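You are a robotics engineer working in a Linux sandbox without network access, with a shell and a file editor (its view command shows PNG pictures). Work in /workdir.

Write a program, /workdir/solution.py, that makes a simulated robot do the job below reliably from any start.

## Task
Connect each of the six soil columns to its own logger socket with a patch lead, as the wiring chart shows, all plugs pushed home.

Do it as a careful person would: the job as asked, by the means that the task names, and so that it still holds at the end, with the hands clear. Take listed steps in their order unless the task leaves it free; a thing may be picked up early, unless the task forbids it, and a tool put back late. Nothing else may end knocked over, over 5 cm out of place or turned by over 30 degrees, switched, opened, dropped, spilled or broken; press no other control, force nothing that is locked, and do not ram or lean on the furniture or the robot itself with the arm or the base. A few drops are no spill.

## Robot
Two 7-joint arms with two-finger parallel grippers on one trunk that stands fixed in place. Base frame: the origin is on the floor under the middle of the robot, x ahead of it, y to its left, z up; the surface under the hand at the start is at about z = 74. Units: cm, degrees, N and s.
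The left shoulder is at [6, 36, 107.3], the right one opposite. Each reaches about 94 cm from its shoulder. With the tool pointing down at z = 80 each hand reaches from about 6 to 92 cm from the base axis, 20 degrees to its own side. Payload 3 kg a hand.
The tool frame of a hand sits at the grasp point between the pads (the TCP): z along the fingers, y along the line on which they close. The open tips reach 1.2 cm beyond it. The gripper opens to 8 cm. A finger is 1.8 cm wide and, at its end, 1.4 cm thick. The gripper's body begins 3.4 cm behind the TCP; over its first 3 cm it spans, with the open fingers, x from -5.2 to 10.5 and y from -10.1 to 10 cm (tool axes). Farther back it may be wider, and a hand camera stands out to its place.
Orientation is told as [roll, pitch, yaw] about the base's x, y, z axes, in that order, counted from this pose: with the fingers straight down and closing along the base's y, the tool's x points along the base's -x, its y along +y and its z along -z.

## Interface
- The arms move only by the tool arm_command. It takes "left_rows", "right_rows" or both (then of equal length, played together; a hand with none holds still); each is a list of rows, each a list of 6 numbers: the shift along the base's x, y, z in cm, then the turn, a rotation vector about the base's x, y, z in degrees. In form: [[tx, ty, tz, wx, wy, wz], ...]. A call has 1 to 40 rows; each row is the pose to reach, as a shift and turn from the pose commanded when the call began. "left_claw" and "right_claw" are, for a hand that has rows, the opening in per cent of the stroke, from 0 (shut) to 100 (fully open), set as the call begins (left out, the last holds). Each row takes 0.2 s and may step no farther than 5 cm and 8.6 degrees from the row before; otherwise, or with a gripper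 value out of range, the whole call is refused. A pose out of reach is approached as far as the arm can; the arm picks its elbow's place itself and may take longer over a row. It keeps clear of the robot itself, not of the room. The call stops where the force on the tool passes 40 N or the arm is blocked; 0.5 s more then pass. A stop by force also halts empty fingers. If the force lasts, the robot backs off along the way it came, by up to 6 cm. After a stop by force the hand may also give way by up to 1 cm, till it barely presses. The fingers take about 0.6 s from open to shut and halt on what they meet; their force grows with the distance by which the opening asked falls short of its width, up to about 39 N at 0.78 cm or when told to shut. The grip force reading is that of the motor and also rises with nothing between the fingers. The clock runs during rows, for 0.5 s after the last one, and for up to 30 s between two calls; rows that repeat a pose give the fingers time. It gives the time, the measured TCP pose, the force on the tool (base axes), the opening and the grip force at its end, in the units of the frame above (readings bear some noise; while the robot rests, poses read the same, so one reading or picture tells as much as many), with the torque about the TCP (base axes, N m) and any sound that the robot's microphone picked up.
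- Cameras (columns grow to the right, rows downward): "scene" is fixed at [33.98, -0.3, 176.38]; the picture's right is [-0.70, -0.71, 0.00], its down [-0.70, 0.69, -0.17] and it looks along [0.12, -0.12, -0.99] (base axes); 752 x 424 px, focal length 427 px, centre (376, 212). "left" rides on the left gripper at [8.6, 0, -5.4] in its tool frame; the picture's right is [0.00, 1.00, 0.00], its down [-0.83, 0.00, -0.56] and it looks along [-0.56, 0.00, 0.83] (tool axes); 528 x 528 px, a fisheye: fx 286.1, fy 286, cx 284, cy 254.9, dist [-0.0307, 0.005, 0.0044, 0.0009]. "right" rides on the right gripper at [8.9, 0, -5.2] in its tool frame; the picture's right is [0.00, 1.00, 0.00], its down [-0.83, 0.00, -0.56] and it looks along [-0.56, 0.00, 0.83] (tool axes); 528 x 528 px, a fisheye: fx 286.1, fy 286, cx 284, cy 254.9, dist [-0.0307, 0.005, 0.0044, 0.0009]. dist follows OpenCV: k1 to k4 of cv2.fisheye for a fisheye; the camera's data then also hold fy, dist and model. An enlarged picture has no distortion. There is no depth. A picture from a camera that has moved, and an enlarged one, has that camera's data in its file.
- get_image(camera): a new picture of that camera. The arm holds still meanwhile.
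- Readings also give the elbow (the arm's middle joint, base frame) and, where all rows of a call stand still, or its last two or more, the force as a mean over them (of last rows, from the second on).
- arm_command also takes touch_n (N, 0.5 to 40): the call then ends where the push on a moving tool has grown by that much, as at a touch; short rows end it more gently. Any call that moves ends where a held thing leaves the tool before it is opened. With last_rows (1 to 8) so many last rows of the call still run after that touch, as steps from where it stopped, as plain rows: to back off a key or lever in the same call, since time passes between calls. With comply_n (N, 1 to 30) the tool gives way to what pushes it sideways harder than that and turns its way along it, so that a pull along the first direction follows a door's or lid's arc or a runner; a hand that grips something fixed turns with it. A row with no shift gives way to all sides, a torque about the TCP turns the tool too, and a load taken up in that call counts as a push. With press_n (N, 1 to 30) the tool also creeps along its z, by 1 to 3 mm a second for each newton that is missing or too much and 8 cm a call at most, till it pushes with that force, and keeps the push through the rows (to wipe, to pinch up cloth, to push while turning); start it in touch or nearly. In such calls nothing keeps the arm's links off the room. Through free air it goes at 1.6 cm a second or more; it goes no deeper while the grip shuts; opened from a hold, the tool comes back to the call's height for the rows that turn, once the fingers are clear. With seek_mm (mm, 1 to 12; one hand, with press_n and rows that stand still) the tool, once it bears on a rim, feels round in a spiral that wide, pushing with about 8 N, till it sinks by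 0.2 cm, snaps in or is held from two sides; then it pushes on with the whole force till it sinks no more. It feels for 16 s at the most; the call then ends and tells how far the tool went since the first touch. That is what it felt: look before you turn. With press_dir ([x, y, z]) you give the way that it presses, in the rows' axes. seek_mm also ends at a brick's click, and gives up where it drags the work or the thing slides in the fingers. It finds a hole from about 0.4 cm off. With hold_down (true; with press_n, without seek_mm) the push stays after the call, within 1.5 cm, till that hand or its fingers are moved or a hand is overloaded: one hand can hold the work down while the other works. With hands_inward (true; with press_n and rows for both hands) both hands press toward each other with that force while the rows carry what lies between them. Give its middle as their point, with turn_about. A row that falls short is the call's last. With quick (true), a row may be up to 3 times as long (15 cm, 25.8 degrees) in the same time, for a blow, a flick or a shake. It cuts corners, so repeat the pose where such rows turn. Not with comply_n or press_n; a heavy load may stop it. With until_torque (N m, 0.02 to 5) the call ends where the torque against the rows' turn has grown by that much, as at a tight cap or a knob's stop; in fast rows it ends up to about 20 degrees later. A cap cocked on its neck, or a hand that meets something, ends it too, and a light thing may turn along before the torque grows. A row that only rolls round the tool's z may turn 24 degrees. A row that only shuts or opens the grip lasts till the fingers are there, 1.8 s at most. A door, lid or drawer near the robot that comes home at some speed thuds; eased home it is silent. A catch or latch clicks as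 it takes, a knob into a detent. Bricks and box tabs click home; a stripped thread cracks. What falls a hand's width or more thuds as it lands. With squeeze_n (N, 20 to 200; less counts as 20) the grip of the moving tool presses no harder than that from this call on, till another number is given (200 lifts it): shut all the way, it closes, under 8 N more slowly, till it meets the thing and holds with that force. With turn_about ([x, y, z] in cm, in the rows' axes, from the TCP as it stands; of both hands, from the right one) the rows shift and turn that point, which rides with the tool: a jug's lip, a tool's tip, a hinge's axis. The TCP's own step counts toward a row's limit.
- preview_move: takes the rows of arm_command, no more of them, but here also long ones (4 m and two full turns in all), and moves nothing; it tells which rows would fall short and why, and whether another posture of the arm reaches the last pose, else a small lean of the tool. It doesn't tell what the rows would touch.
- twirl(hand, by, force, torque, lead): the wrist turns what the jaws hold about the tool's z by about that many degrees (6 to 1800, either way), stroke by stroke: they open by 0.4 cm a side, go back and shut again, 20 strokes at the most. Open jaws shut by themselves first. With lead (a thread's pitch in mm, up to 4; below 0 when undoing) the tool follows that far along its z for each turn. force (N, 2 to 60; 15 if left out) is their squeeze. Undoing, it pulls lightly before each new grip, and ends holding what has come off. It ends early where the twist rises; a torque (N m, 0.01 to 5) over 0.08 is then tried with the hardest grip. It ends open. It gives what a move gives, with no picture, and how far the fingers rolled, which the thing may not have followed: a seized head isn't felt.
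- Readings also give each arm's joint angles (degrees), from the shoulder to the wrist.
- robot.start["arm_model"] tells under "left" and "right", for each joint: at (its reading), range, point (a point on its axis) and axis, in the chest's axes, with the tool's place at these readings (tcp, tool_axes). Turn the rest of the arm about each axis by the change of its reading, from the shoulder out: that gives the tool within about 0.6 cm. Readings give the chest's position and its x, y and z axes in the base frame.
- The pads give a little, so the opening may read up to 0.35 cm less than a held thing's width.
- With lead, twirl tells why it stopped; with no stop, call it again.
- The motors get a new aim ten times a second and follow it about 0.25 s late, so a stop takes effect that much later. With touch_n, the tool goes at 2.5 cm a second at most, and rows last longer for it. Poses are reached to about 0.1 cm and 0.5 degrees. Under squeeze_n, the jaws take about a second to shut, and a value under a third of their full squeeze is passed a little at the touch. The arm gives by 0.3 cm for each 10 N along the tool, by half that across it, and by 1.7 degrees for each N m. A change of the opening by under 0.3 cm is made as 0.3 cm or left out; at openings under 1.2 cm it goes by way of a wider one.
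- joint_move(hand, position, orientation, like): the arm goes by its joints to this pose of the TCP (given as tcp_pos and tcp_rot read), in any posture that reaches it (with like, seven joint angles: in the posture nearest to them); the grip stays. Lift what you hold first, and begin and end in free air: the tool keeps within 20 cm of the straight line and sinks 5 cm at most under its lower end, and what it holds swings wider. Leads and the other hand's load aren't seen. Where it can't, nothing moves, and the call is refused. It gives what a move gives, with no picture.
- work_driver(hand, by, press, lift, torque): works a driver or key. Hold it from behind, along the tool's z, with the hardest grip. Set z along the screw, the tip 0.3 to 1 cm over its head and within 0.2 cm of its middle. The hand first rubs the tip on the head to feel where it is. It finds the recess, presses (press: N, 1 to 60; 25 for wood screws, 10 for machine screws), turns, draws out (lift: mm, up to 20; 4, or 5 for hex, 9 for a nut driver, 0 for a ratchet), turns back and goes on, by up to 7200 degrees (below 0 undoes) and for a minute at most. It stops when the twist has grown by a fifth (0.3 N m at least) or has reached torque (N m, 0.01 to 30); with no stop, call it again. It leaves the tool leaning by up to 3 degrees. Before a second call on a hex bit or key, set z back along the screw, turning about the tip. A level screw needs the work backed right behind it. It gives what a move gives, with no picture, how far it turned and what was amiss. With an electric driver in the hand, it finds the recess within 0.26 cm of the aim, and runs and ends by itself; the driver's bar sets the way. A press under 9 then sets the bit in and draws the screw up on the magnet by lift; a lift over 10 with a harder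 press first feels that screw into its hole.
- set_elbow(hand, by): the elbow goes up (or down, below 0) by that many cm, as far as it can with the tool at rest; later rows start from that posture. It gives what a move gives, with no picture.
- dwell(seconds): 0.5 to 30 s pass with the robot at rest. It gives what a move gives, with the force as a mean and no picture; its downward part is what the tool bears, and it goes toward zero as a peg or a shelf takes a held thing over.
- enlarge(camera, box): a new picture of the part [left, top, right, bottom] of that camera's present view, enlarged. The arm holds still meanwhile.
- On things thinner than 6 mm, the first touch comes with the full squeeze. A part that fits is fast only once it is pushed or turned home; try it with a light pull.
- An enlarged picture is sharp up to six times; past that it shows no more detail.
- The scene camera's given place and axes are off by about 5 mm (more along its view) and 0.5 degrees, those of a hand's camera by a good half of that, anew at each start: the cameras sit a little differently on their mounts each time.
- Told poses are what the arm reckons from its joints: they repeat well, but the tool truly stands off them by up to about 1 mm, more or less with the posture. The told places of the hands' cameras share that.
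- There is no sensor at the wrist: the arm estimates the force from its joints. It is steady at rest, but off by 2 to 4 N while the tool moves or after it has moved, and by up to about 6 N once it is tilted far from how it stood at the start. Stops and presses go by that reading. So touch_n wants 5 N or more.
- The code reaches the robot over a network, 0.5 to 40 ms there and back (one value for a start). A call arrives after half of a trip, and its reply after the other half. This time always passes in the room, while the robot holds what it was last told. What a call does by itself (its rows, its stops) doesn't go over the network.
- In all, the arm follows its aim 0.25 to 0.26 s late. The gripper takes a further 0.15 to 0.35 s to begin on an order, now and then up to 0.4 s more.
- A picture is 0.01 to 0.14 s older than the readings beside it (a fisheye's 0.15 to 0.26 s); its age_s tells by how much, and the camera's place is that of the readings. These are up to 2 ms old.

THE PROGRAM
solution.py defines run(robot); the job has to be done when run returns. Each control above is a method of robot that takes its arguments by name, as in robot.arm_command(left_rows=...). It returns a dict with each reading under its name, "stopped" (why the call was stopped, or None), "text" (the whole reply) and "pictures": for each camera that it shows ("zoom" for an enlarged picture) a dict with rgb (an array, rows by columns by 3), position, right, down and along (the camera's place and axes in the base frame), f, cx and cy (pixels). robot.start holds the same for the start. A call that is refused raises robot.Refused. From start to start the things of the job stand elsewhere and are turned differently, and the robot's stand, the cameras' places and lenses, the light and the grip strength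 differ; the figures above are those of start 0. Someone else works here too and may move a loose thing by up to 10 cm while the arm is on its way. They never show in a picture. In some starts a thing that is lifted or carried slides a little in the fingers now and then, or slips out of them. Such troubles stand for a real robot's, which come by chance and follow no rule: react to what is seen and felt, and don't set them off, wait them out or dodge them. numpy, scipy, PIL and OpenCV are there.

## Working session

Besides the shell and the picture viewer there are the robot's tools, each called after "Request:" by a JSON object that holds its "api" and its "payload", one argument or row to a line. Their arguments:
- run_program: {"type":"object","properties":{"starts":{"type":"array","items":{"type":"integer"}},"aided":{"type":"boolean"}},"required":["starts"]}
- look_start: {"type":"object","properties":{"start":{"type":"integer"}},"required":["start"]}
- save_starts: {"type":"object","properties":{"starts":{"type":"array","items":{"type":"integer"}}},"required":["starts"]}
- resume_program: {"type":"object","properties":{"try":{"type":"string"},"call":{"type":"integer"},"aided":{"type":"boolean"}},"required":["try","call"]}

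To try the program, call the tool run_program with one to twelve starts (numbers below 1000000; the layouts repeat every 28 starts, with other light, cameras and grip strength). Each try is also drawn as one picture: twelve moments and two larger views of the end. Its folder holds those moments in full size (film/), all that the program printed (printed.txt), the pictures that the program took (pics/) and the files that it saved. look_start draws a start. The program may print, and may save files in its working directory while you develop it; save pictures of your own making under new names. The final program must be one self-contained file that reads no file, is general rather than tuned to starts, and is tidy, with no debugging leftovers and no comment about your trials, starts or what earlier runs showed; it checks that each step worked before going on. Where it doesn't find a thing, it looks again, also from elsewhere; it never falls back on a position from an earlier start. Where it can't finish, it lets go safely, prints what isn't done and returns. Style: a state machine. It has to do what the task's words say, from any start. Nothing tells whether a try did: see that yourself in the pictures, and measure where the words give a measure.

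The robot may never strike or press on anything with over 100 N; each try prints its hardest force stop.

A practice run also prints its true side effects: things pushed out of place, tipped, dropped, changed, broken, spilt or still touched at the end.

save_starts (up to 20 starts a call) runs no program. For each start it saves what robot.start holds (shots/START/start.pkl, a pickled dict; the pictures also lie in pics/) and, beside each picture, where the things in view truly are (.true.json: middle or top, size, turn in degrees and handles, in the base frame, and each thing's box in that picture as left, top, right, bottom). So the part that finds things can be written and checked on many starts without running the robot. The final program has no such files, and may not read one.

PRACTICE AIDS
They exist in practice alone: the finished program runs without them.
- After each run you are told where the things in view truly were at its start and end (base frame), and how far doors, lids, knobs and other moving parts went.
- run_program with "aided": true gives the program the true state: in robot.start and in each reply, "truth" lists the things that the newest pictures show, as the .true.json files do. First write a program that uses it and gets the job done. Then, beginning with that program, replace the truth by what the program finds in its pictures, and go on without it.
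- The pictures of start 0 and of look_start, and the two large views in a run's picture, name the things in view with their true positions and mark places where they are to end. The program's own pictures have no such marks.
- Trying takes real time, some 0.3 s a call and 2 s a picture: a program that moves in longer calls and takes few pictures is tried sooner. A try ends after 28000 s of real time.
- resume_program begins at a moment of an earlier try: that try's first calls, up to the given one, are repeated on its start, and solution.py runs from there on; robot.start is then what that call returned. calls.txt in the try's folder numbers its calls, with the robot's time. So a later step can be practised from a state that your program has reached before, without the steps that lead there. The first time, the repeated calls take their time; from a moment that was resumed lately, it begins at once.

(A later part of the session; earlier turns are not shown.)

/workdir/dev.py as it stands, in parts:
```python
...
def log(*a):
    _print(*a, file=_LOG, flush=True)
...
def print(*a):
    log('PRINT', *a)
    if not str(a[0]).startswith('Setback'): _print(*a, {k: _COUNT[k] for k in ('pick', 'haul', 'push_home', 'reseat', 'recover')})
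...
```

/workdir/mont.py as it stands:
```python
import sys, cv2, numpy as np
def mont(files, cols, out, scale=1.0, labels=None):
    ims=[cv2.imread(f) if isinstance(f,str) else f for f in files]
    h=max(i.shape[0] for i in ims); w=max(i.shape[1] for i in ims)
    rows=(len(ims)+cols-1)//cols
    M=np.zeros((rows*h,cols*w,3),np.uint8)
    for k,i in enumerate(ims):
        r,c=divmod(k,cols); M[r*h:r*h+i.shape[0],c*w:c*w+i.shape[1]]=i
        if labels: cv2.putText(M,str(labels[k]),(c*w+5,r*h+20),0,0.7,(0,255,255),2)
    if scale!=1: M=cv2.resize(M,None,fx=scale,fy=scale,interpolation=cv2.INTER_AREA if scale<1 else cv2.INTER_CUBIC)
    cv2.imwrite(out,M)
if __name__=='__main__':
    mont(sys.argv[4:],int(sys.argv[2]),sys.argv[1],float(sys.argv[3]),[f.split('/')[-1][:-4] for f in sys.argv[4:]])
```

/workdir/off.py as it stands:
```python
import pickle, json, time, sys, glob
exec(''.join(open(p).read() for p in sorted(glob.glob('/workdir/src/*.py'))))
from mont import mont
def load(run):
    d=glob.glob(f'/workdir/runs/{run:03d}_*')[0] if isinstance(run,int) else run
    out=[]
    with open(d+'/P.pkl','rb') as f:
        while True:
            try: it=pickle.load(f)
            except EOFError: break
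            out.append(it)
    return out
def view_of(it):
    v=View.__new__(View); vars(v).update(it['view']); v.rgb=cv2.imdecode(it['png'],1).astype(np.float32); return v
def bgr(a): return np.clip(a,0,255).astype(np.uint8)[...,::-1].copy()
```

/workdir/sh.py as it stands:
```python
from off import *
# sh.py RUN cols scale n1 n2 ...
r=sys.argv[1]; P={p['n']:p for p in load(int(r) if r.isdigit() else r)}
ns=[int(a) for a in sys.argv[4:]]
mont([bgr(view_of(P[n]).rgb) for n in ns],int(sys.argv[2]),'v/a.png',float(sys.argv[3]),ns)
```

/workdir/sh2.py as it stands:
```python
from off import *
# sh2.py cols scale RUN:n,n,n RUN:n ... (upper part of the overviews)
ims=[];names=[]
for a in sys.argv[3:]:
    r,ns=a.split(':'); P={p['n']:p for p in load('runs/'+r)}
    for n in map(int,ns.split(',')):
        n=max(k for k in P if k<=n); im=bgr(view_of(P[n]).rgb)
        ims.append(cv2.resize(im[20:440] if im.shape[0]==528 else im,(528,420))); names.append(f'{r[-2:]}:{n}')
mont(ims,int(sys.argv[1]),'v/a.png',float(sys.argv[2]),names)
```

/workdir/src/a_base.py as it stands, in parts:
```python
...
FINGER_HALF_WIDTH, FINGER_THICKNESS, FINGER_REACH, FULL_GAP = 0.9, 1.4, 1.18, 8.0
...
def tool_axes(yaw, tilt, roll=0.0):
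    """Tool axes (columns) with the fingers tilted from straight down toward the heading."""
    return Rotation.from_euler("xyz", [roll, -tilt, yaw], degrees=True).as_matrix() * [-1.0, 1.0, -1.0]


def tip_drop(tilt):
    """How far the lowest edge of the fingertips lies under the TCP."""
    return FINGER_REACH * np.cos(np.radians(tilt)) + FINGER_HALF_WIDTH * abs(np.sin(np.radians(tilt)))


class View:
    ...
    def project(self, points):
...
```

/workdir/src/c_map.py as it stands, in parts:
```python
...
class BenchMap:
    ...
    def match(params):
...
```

View /workdir/v/a.png

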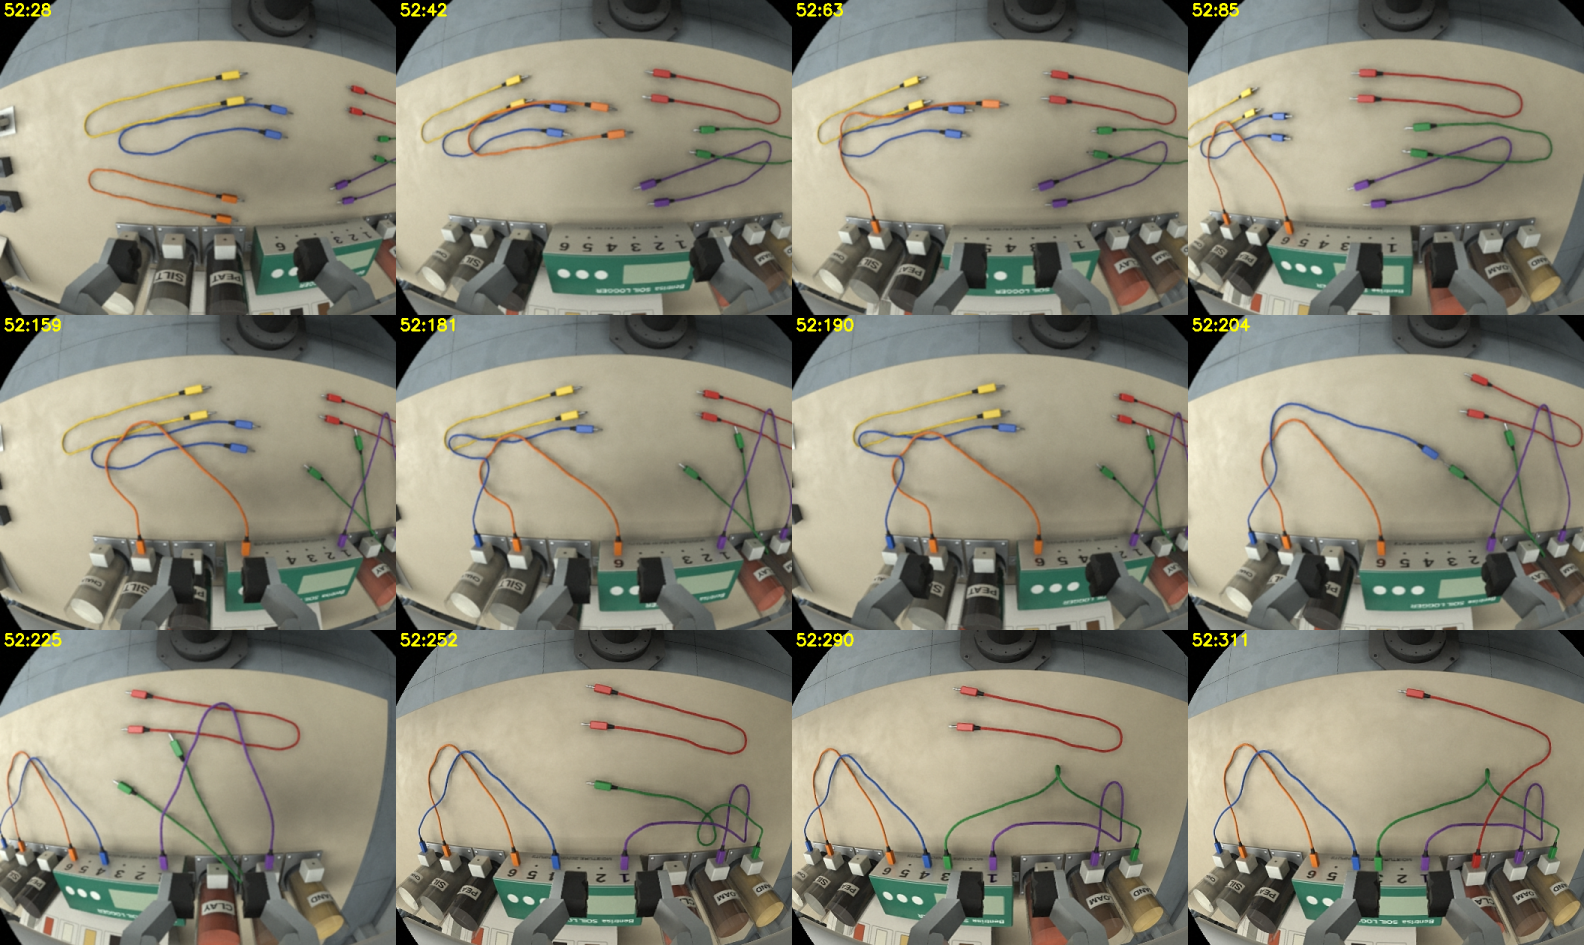

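```bash
cd /workdir && cat > lg.py <<'EOF'
import sys,re
d,a,b=sys.argv[1],int(sys.argv[2]),int(sys.argv[3]); n=0
for l in open(f'runs/{d}/log.txt'):
    m=re.match(r'#(\d+)',l)
    if m: n=int(m.group(1))
    if a<=n<=b:
        l=re.sub(r"\{'touch_n': ([\d.]+)\}",r'T\1',l.rstrip()); l=re.sub(r'\s+',' ',l); print(l[:190])
EOF
python3 lg.py 016_start52 190 204; python3 sh.py runs/016_start52 4 0.7 184 192 194 201 | tail -1
```

```text
#190 pic r overview<survey
 loose_plugs (([52.46, -26.57, 74.6], 87.00, 0.58))
 is_covered True
== haul blue socket 3 plug ([-16.7, -10.85, 0.6], 79.00, 0.51)
 hugs_rig False
 choose_cable_grip (right, ([52.92, -45.15, 75.18], 95.91, 0.00), 2.06, ([52.92, -45.15, 74.6], 75.91, 13.30), 95.91)
 choose_laying (([54.84, -17.97, 81.96], 89.82, 0.00), ([54.8, -31.27, 76.58], 89.82, 0.00))
#191 t506 r locate_cable<haul n19 gap>2.1 -> [ 48.56 -44.1 83.1 ] y95.8 t-0.1 F [-0.9 -0.7 -0.7] gap 2.06 ['head pan, tilt: [-5.5, 45.6]']
#192 pic r close_map<locate_cable<haul
#193 t508 r locate_cable<haul n10 gap>2.1 -> [ 52.95 -45.12 83.24] y95.8 t-0.0 F [-1.2 -2.4 -0.7] gap 2.06 ['head pan, tilt: [-5.5, 45.6]']
#194 pic r close_map<locate_cable<haul
 locate_cable [52.92, -45.12, 74.65]
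#195 t510 r grasp<haul n4 -> [ 52.88 -45.18 78.17] y95.8 t-0.1 F [-0.3 -0.4 -1.1] gap 2.06 ['head pan, tilt: [-5.5, 45.6]']
#196 t512 r grasp<haul n8 T7.0 -> [ 52.96 -45.09 75.24] y96.3 t-0.0 F [ 0.8 -1.3 -0.3] gap 2.06 ['head pan, tilt: [-5.5, 45.6]']
#197 t514 r set_gap<grasp<haul n6 gap>0.0 -> [ 52.96 -45.09 75.24] y96.3 t-0.0 F [ 0.3 -1.1 0. ] gap 0.33 ['head pan, tilt: [-5.5, 45.6]']
#198 t529 r haul n11 T10.0 -> [ 54.82 -17.98 81.92] y89.5 t-0.0 F [ 0.4 -1.4 -1.3] gap 0.33 ['head pan, tilt: [-5.5, 45.6]']
#199 t535 r haul n6 T10.0 -> [ 54.76 -31.24 76.62] y90.0 t0.1 F [-0.6 -1. 0. ] gap 0.33 ['head pan, tilt: [-5.5, 45.6]']
#200 t538 r set_gap<let_go<haul n6 gap>8.0 -> [ 54.75 -31.23 76.61] y90.0 t0.1 F [-0.9 -1.1 0. ] gap 8.0 ['head pan, tilt: [-5.5, 45.6]']
#201 t542 r hover<let_go<haul n5 T10.0 -> [ 54.78 -31.27 86.16] y89.9 t0.1 F [-0.4 -1.9 0.3] gap 8.0 ['head pan, tilt: [-5.5, 45.6]', 'heard: thud, thud']
#202 pic r snagged_finger<let_go<haul
 snagged_finger 0
== survey blue socket 3 plug ([-16.7, -10.85, 0.6], 79.00, 0.51)
#203 t546 r retire<overview<survey n18 -> [ 58.06 -17.94 100.03] y-0.1 t-14.9 F [-0.5 -0.9 -1.3] gap 8.0 ['head pan, tilt: [-5.5, 45.6]']
#204 pic r overview<survey
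 loose_plugs (([56.0, -13.98, 74.6], 59.00, 0.55))
 is_covered False
== pick blue socket 3 plug ([-16.1, -2.0, 0.6], 59.00, 0.55)Traceback (most recent call last):
  File "/workdir/sh.py", line 5, in <module>
    mont([bgr(view_of(P[n]).rgb) for n in ns],int(sys.argv[2]),'v/a.png',float(sys.argv[3]),ns)
                      ~^^^
KeyError: 184
```

View /workdir/v/a.png

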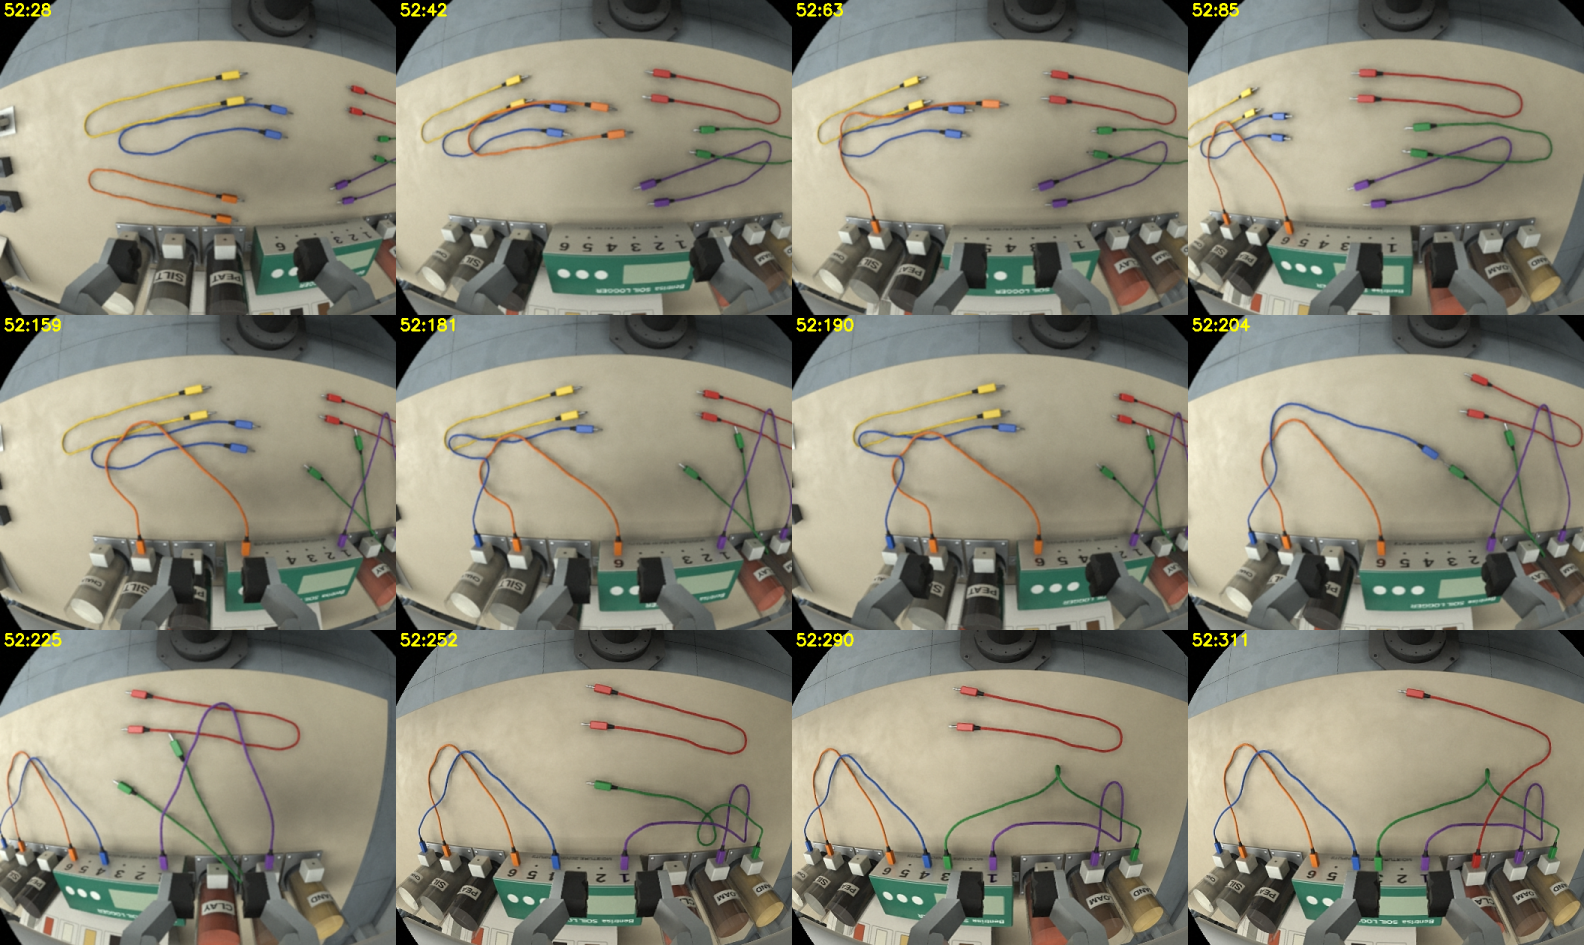

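```bash
cd /workdir && python3 sh2.py 3 1.0 016_start52:185,194,202 016_start52:100,115,138; ls runs/016_start52 runs/016_start52/film
```

```text
runs/016_start52:
P.pkl
calls.txt
film
film.png
log.txt
pics
printed.txt
solution.py

runs/016_start52/film:
00_0s.png
01_25s.png
02_97s.png
03_136s.png
04_174s.png
05_262s.png
06_336s.png
07_484s.png
08_600s.png
09_743s.png
10_1013s.png
11_1072s.png
```

View /workdir/v/a.png

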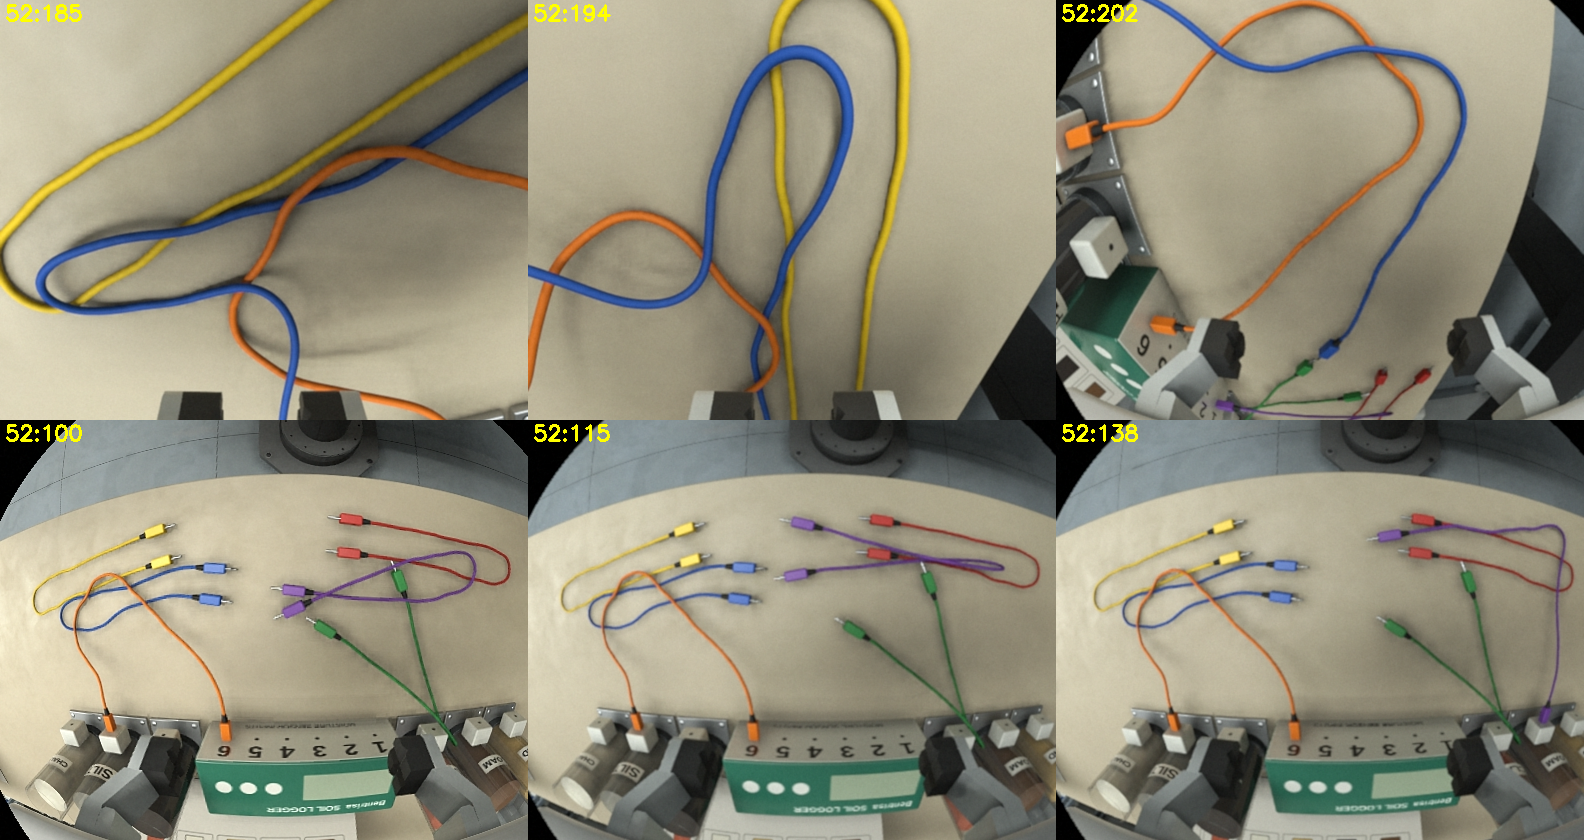

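```bash
cd /workdir && python3 sh2.py 4 0.75 016_start53:84,100,115,131,145,173,187,247,269,295,314,336,347,375,407,436
```

```text
(no output)
```

View /workdir/v/a.png

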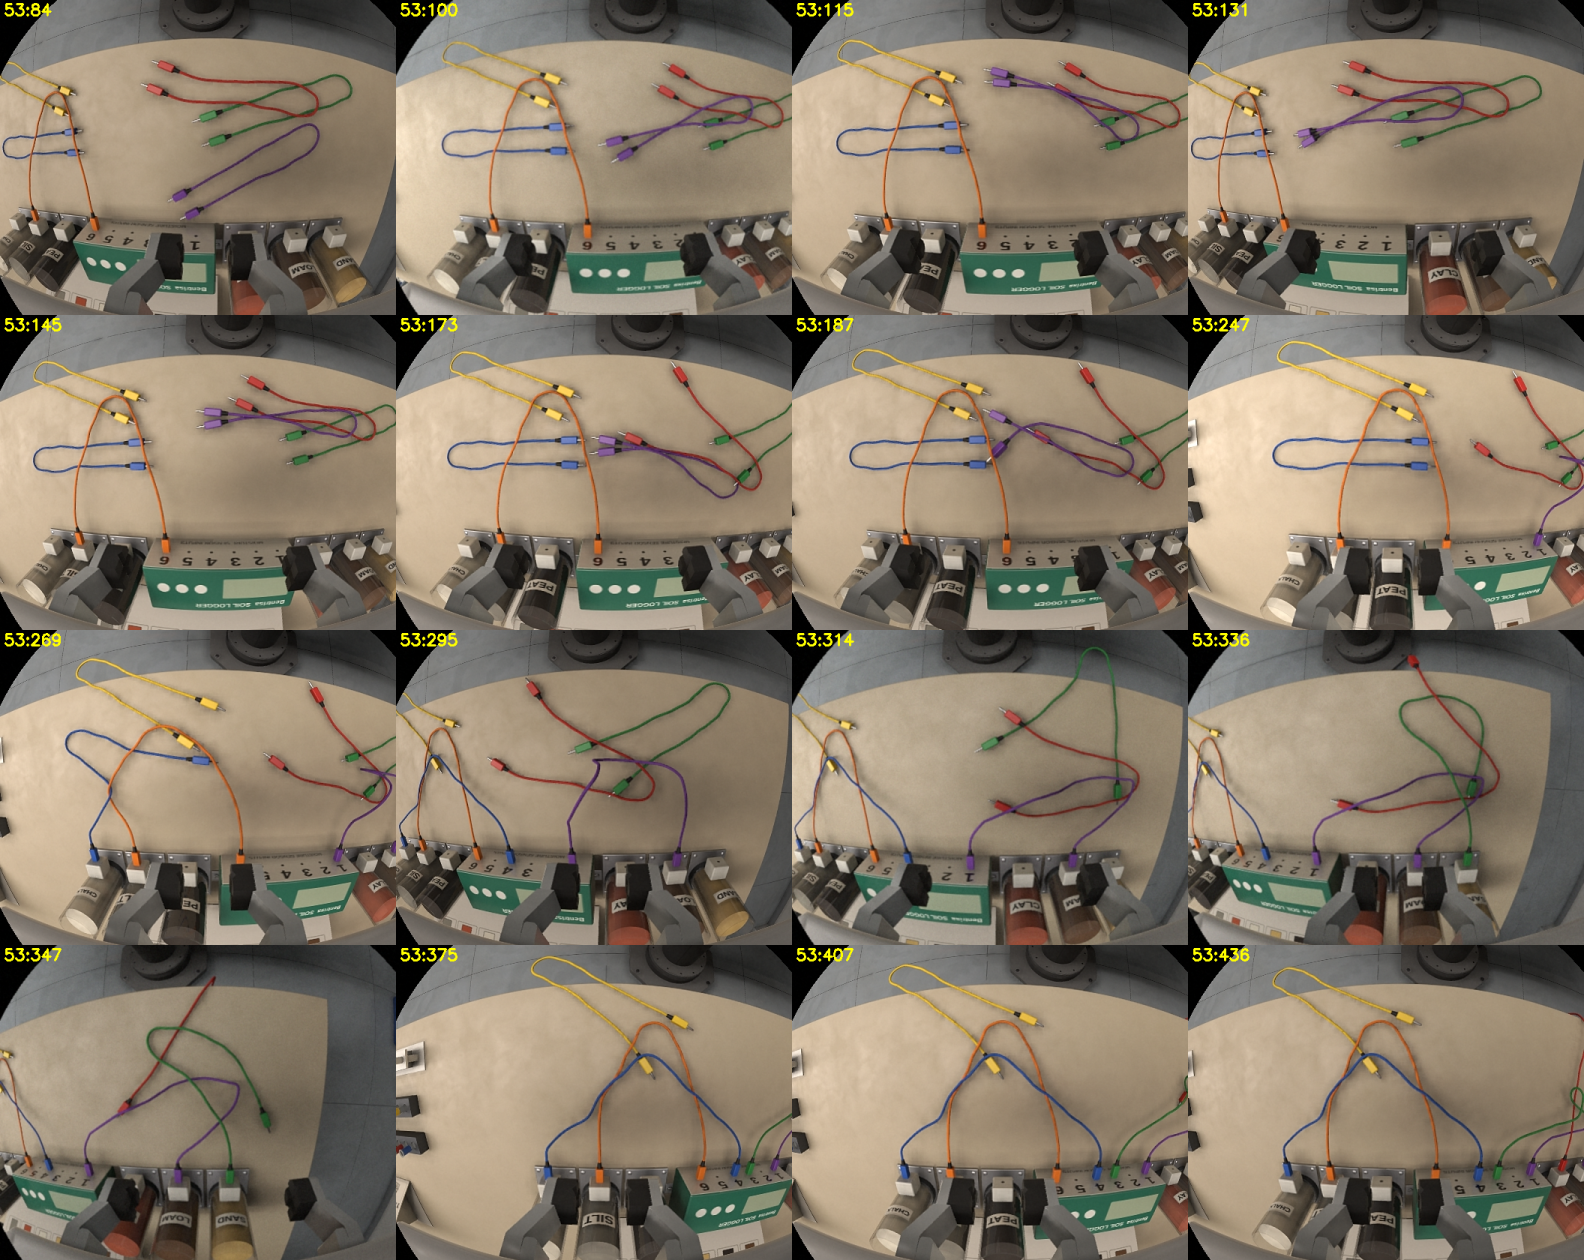

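```bash
cd /workdir && cat > gc.py <<'EOF'
from off import *
import re
# gc.py cols RUN:from-to ... : last close-up before each grasp with the finger footprints
ims=[];names=[]
for a in sys.argv[2:]:
    d,rng=a.split(':'); P={p['n']:p for p in load(f'runs/{d}')}
    spans=[tuple(map(int,(r+'-'+r).split('-')[:2])) for r in rng.split(',')]
    pic=None
    for l in open(f'runs/{d}/log.txt'):
        m=re.match(r'#(\d+) pic . close_map',l)
        if m: pic=int(m.group(1))
        if l.startswith('== '): state=l.split()[1][0]+l.split()[2][:2]
        m=re.match(r'#(\d+) \S+ \S+ grasp\S* n\d+ \{.*-> \[(.*?)\] y(\S+) t(\S+) F.*gap (\S+)',l)
        if m and any(x<=int(m.group(1))<=y for x,y in spans):
            v=view_of(P[pic]); im=bgr(v.rgb)
            xyz=np.array(m.group(2).split(),float); A=tool_axes(float(m.group(3)),float(m.group(4))); g=float(m.group(5))
            for s in (-1,1):
                c=np.array([[x,s*(g/2+y),FINGER_REACH] for x,y in ((-.9,0),(.9,0),(.9,1.4),(-.9,1.4))])@A.T+xyz
                cv2.polylines(im,[v.project(c).astype(np.int32)],True,(255,255,255),2)
            h=xyz[2]-tip_drop(float(m.group(4)))-74
            ims.append(cv2.resize(im,(310,310),interpolation=cv2.INTER_AREA)); names.append(f'{d[-2:]}:{m.group(1)} {state} {h:.1f}')
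mont(ims,int(sys.argv[1]),'v/a.png',1.0,names)
EOF
mv gc.py gcl.py; python3 gcl.py 5 016_start53:85-195 016_start52:195-197 016_start43:66-72
```

```text
(no output)
```

View /workdir/v/a.png

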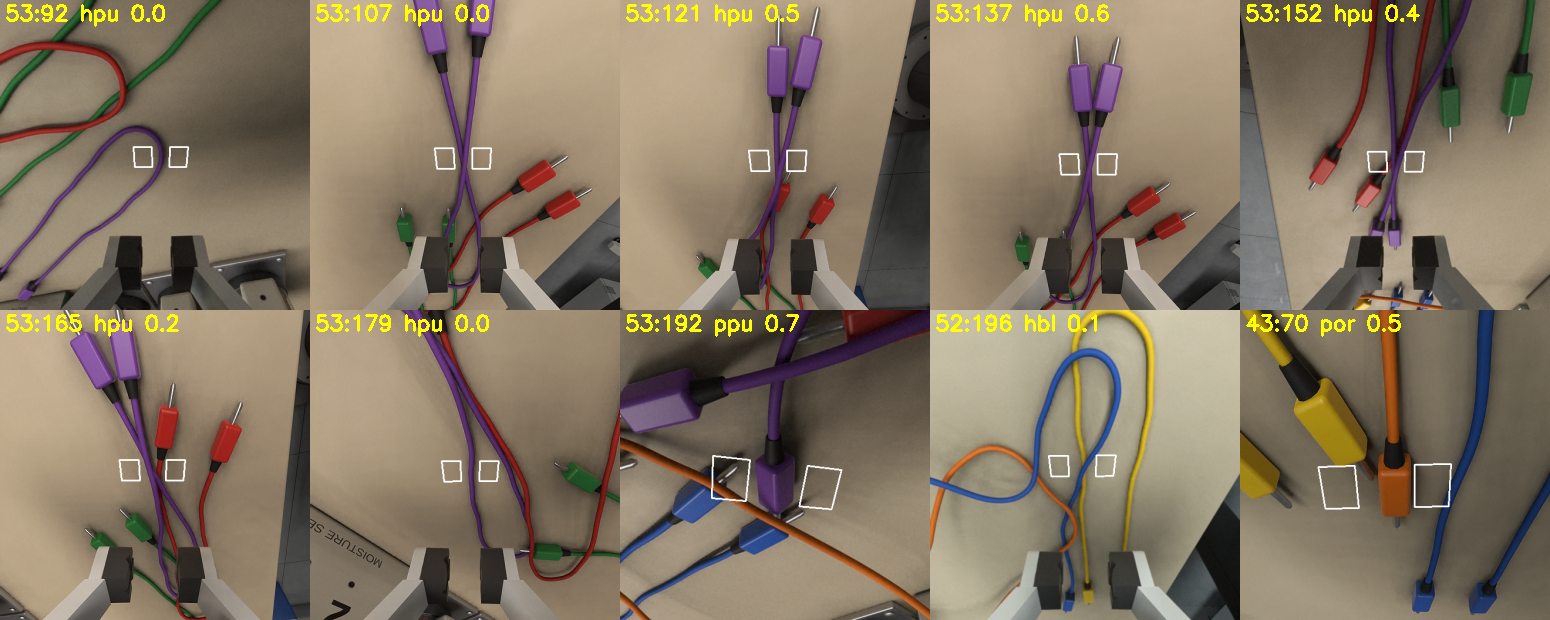

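```bash
cd /workdir && python3 sh2.py 4 0.75 016_start43:387,390,396,417,420,441,466,471 016_start50:129,150,164,178,192,194,378,451
```

```text
(no output)
```

View /workdir/v/a.png

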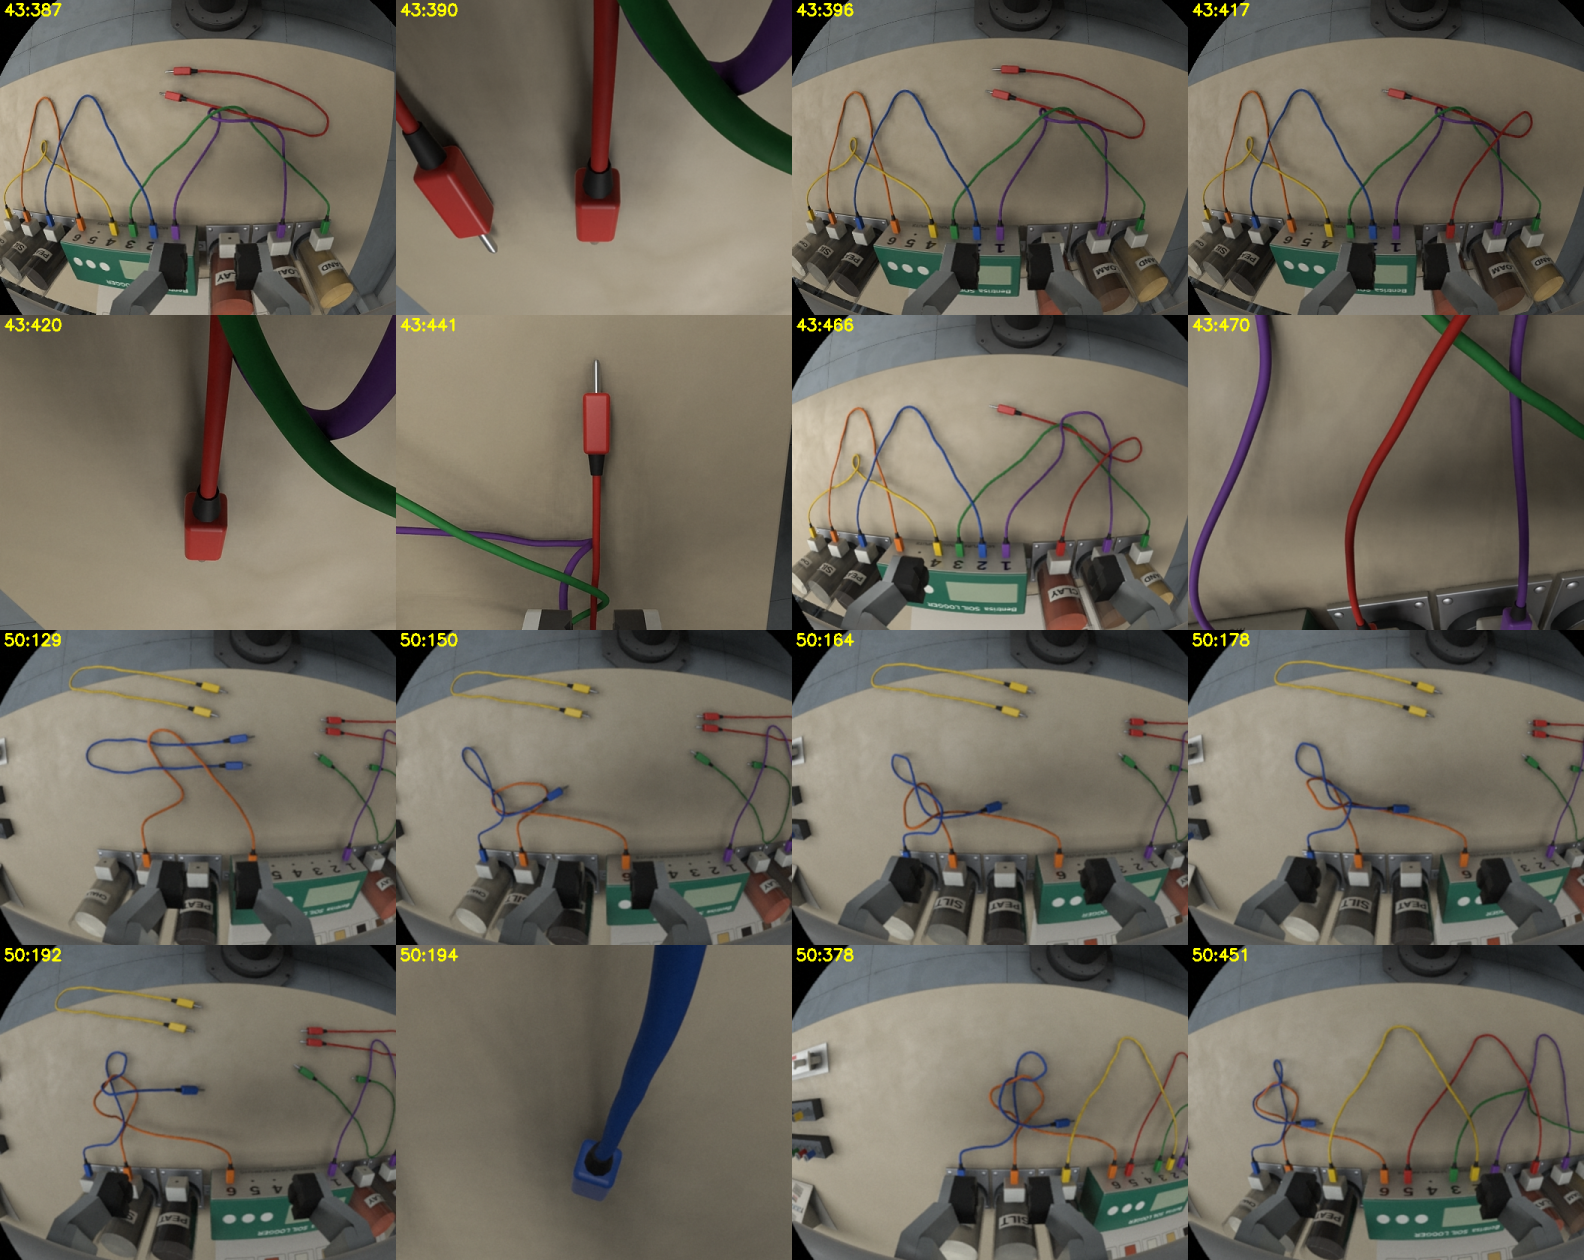

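```bash
cd /workdir && python3 gcl.py 5 016_start42:115-116 016_start43:107,213,293 016_start48:46,196,259 016_start49:36,241 016_start51:150,185,329 016_start53:300,342,380; cp v/a.png v/b.png; python3 sh2.py 4 0.75 016_start45:296,321,338,373 016_start53:436,466,493,661
```

```text
(no output)
```

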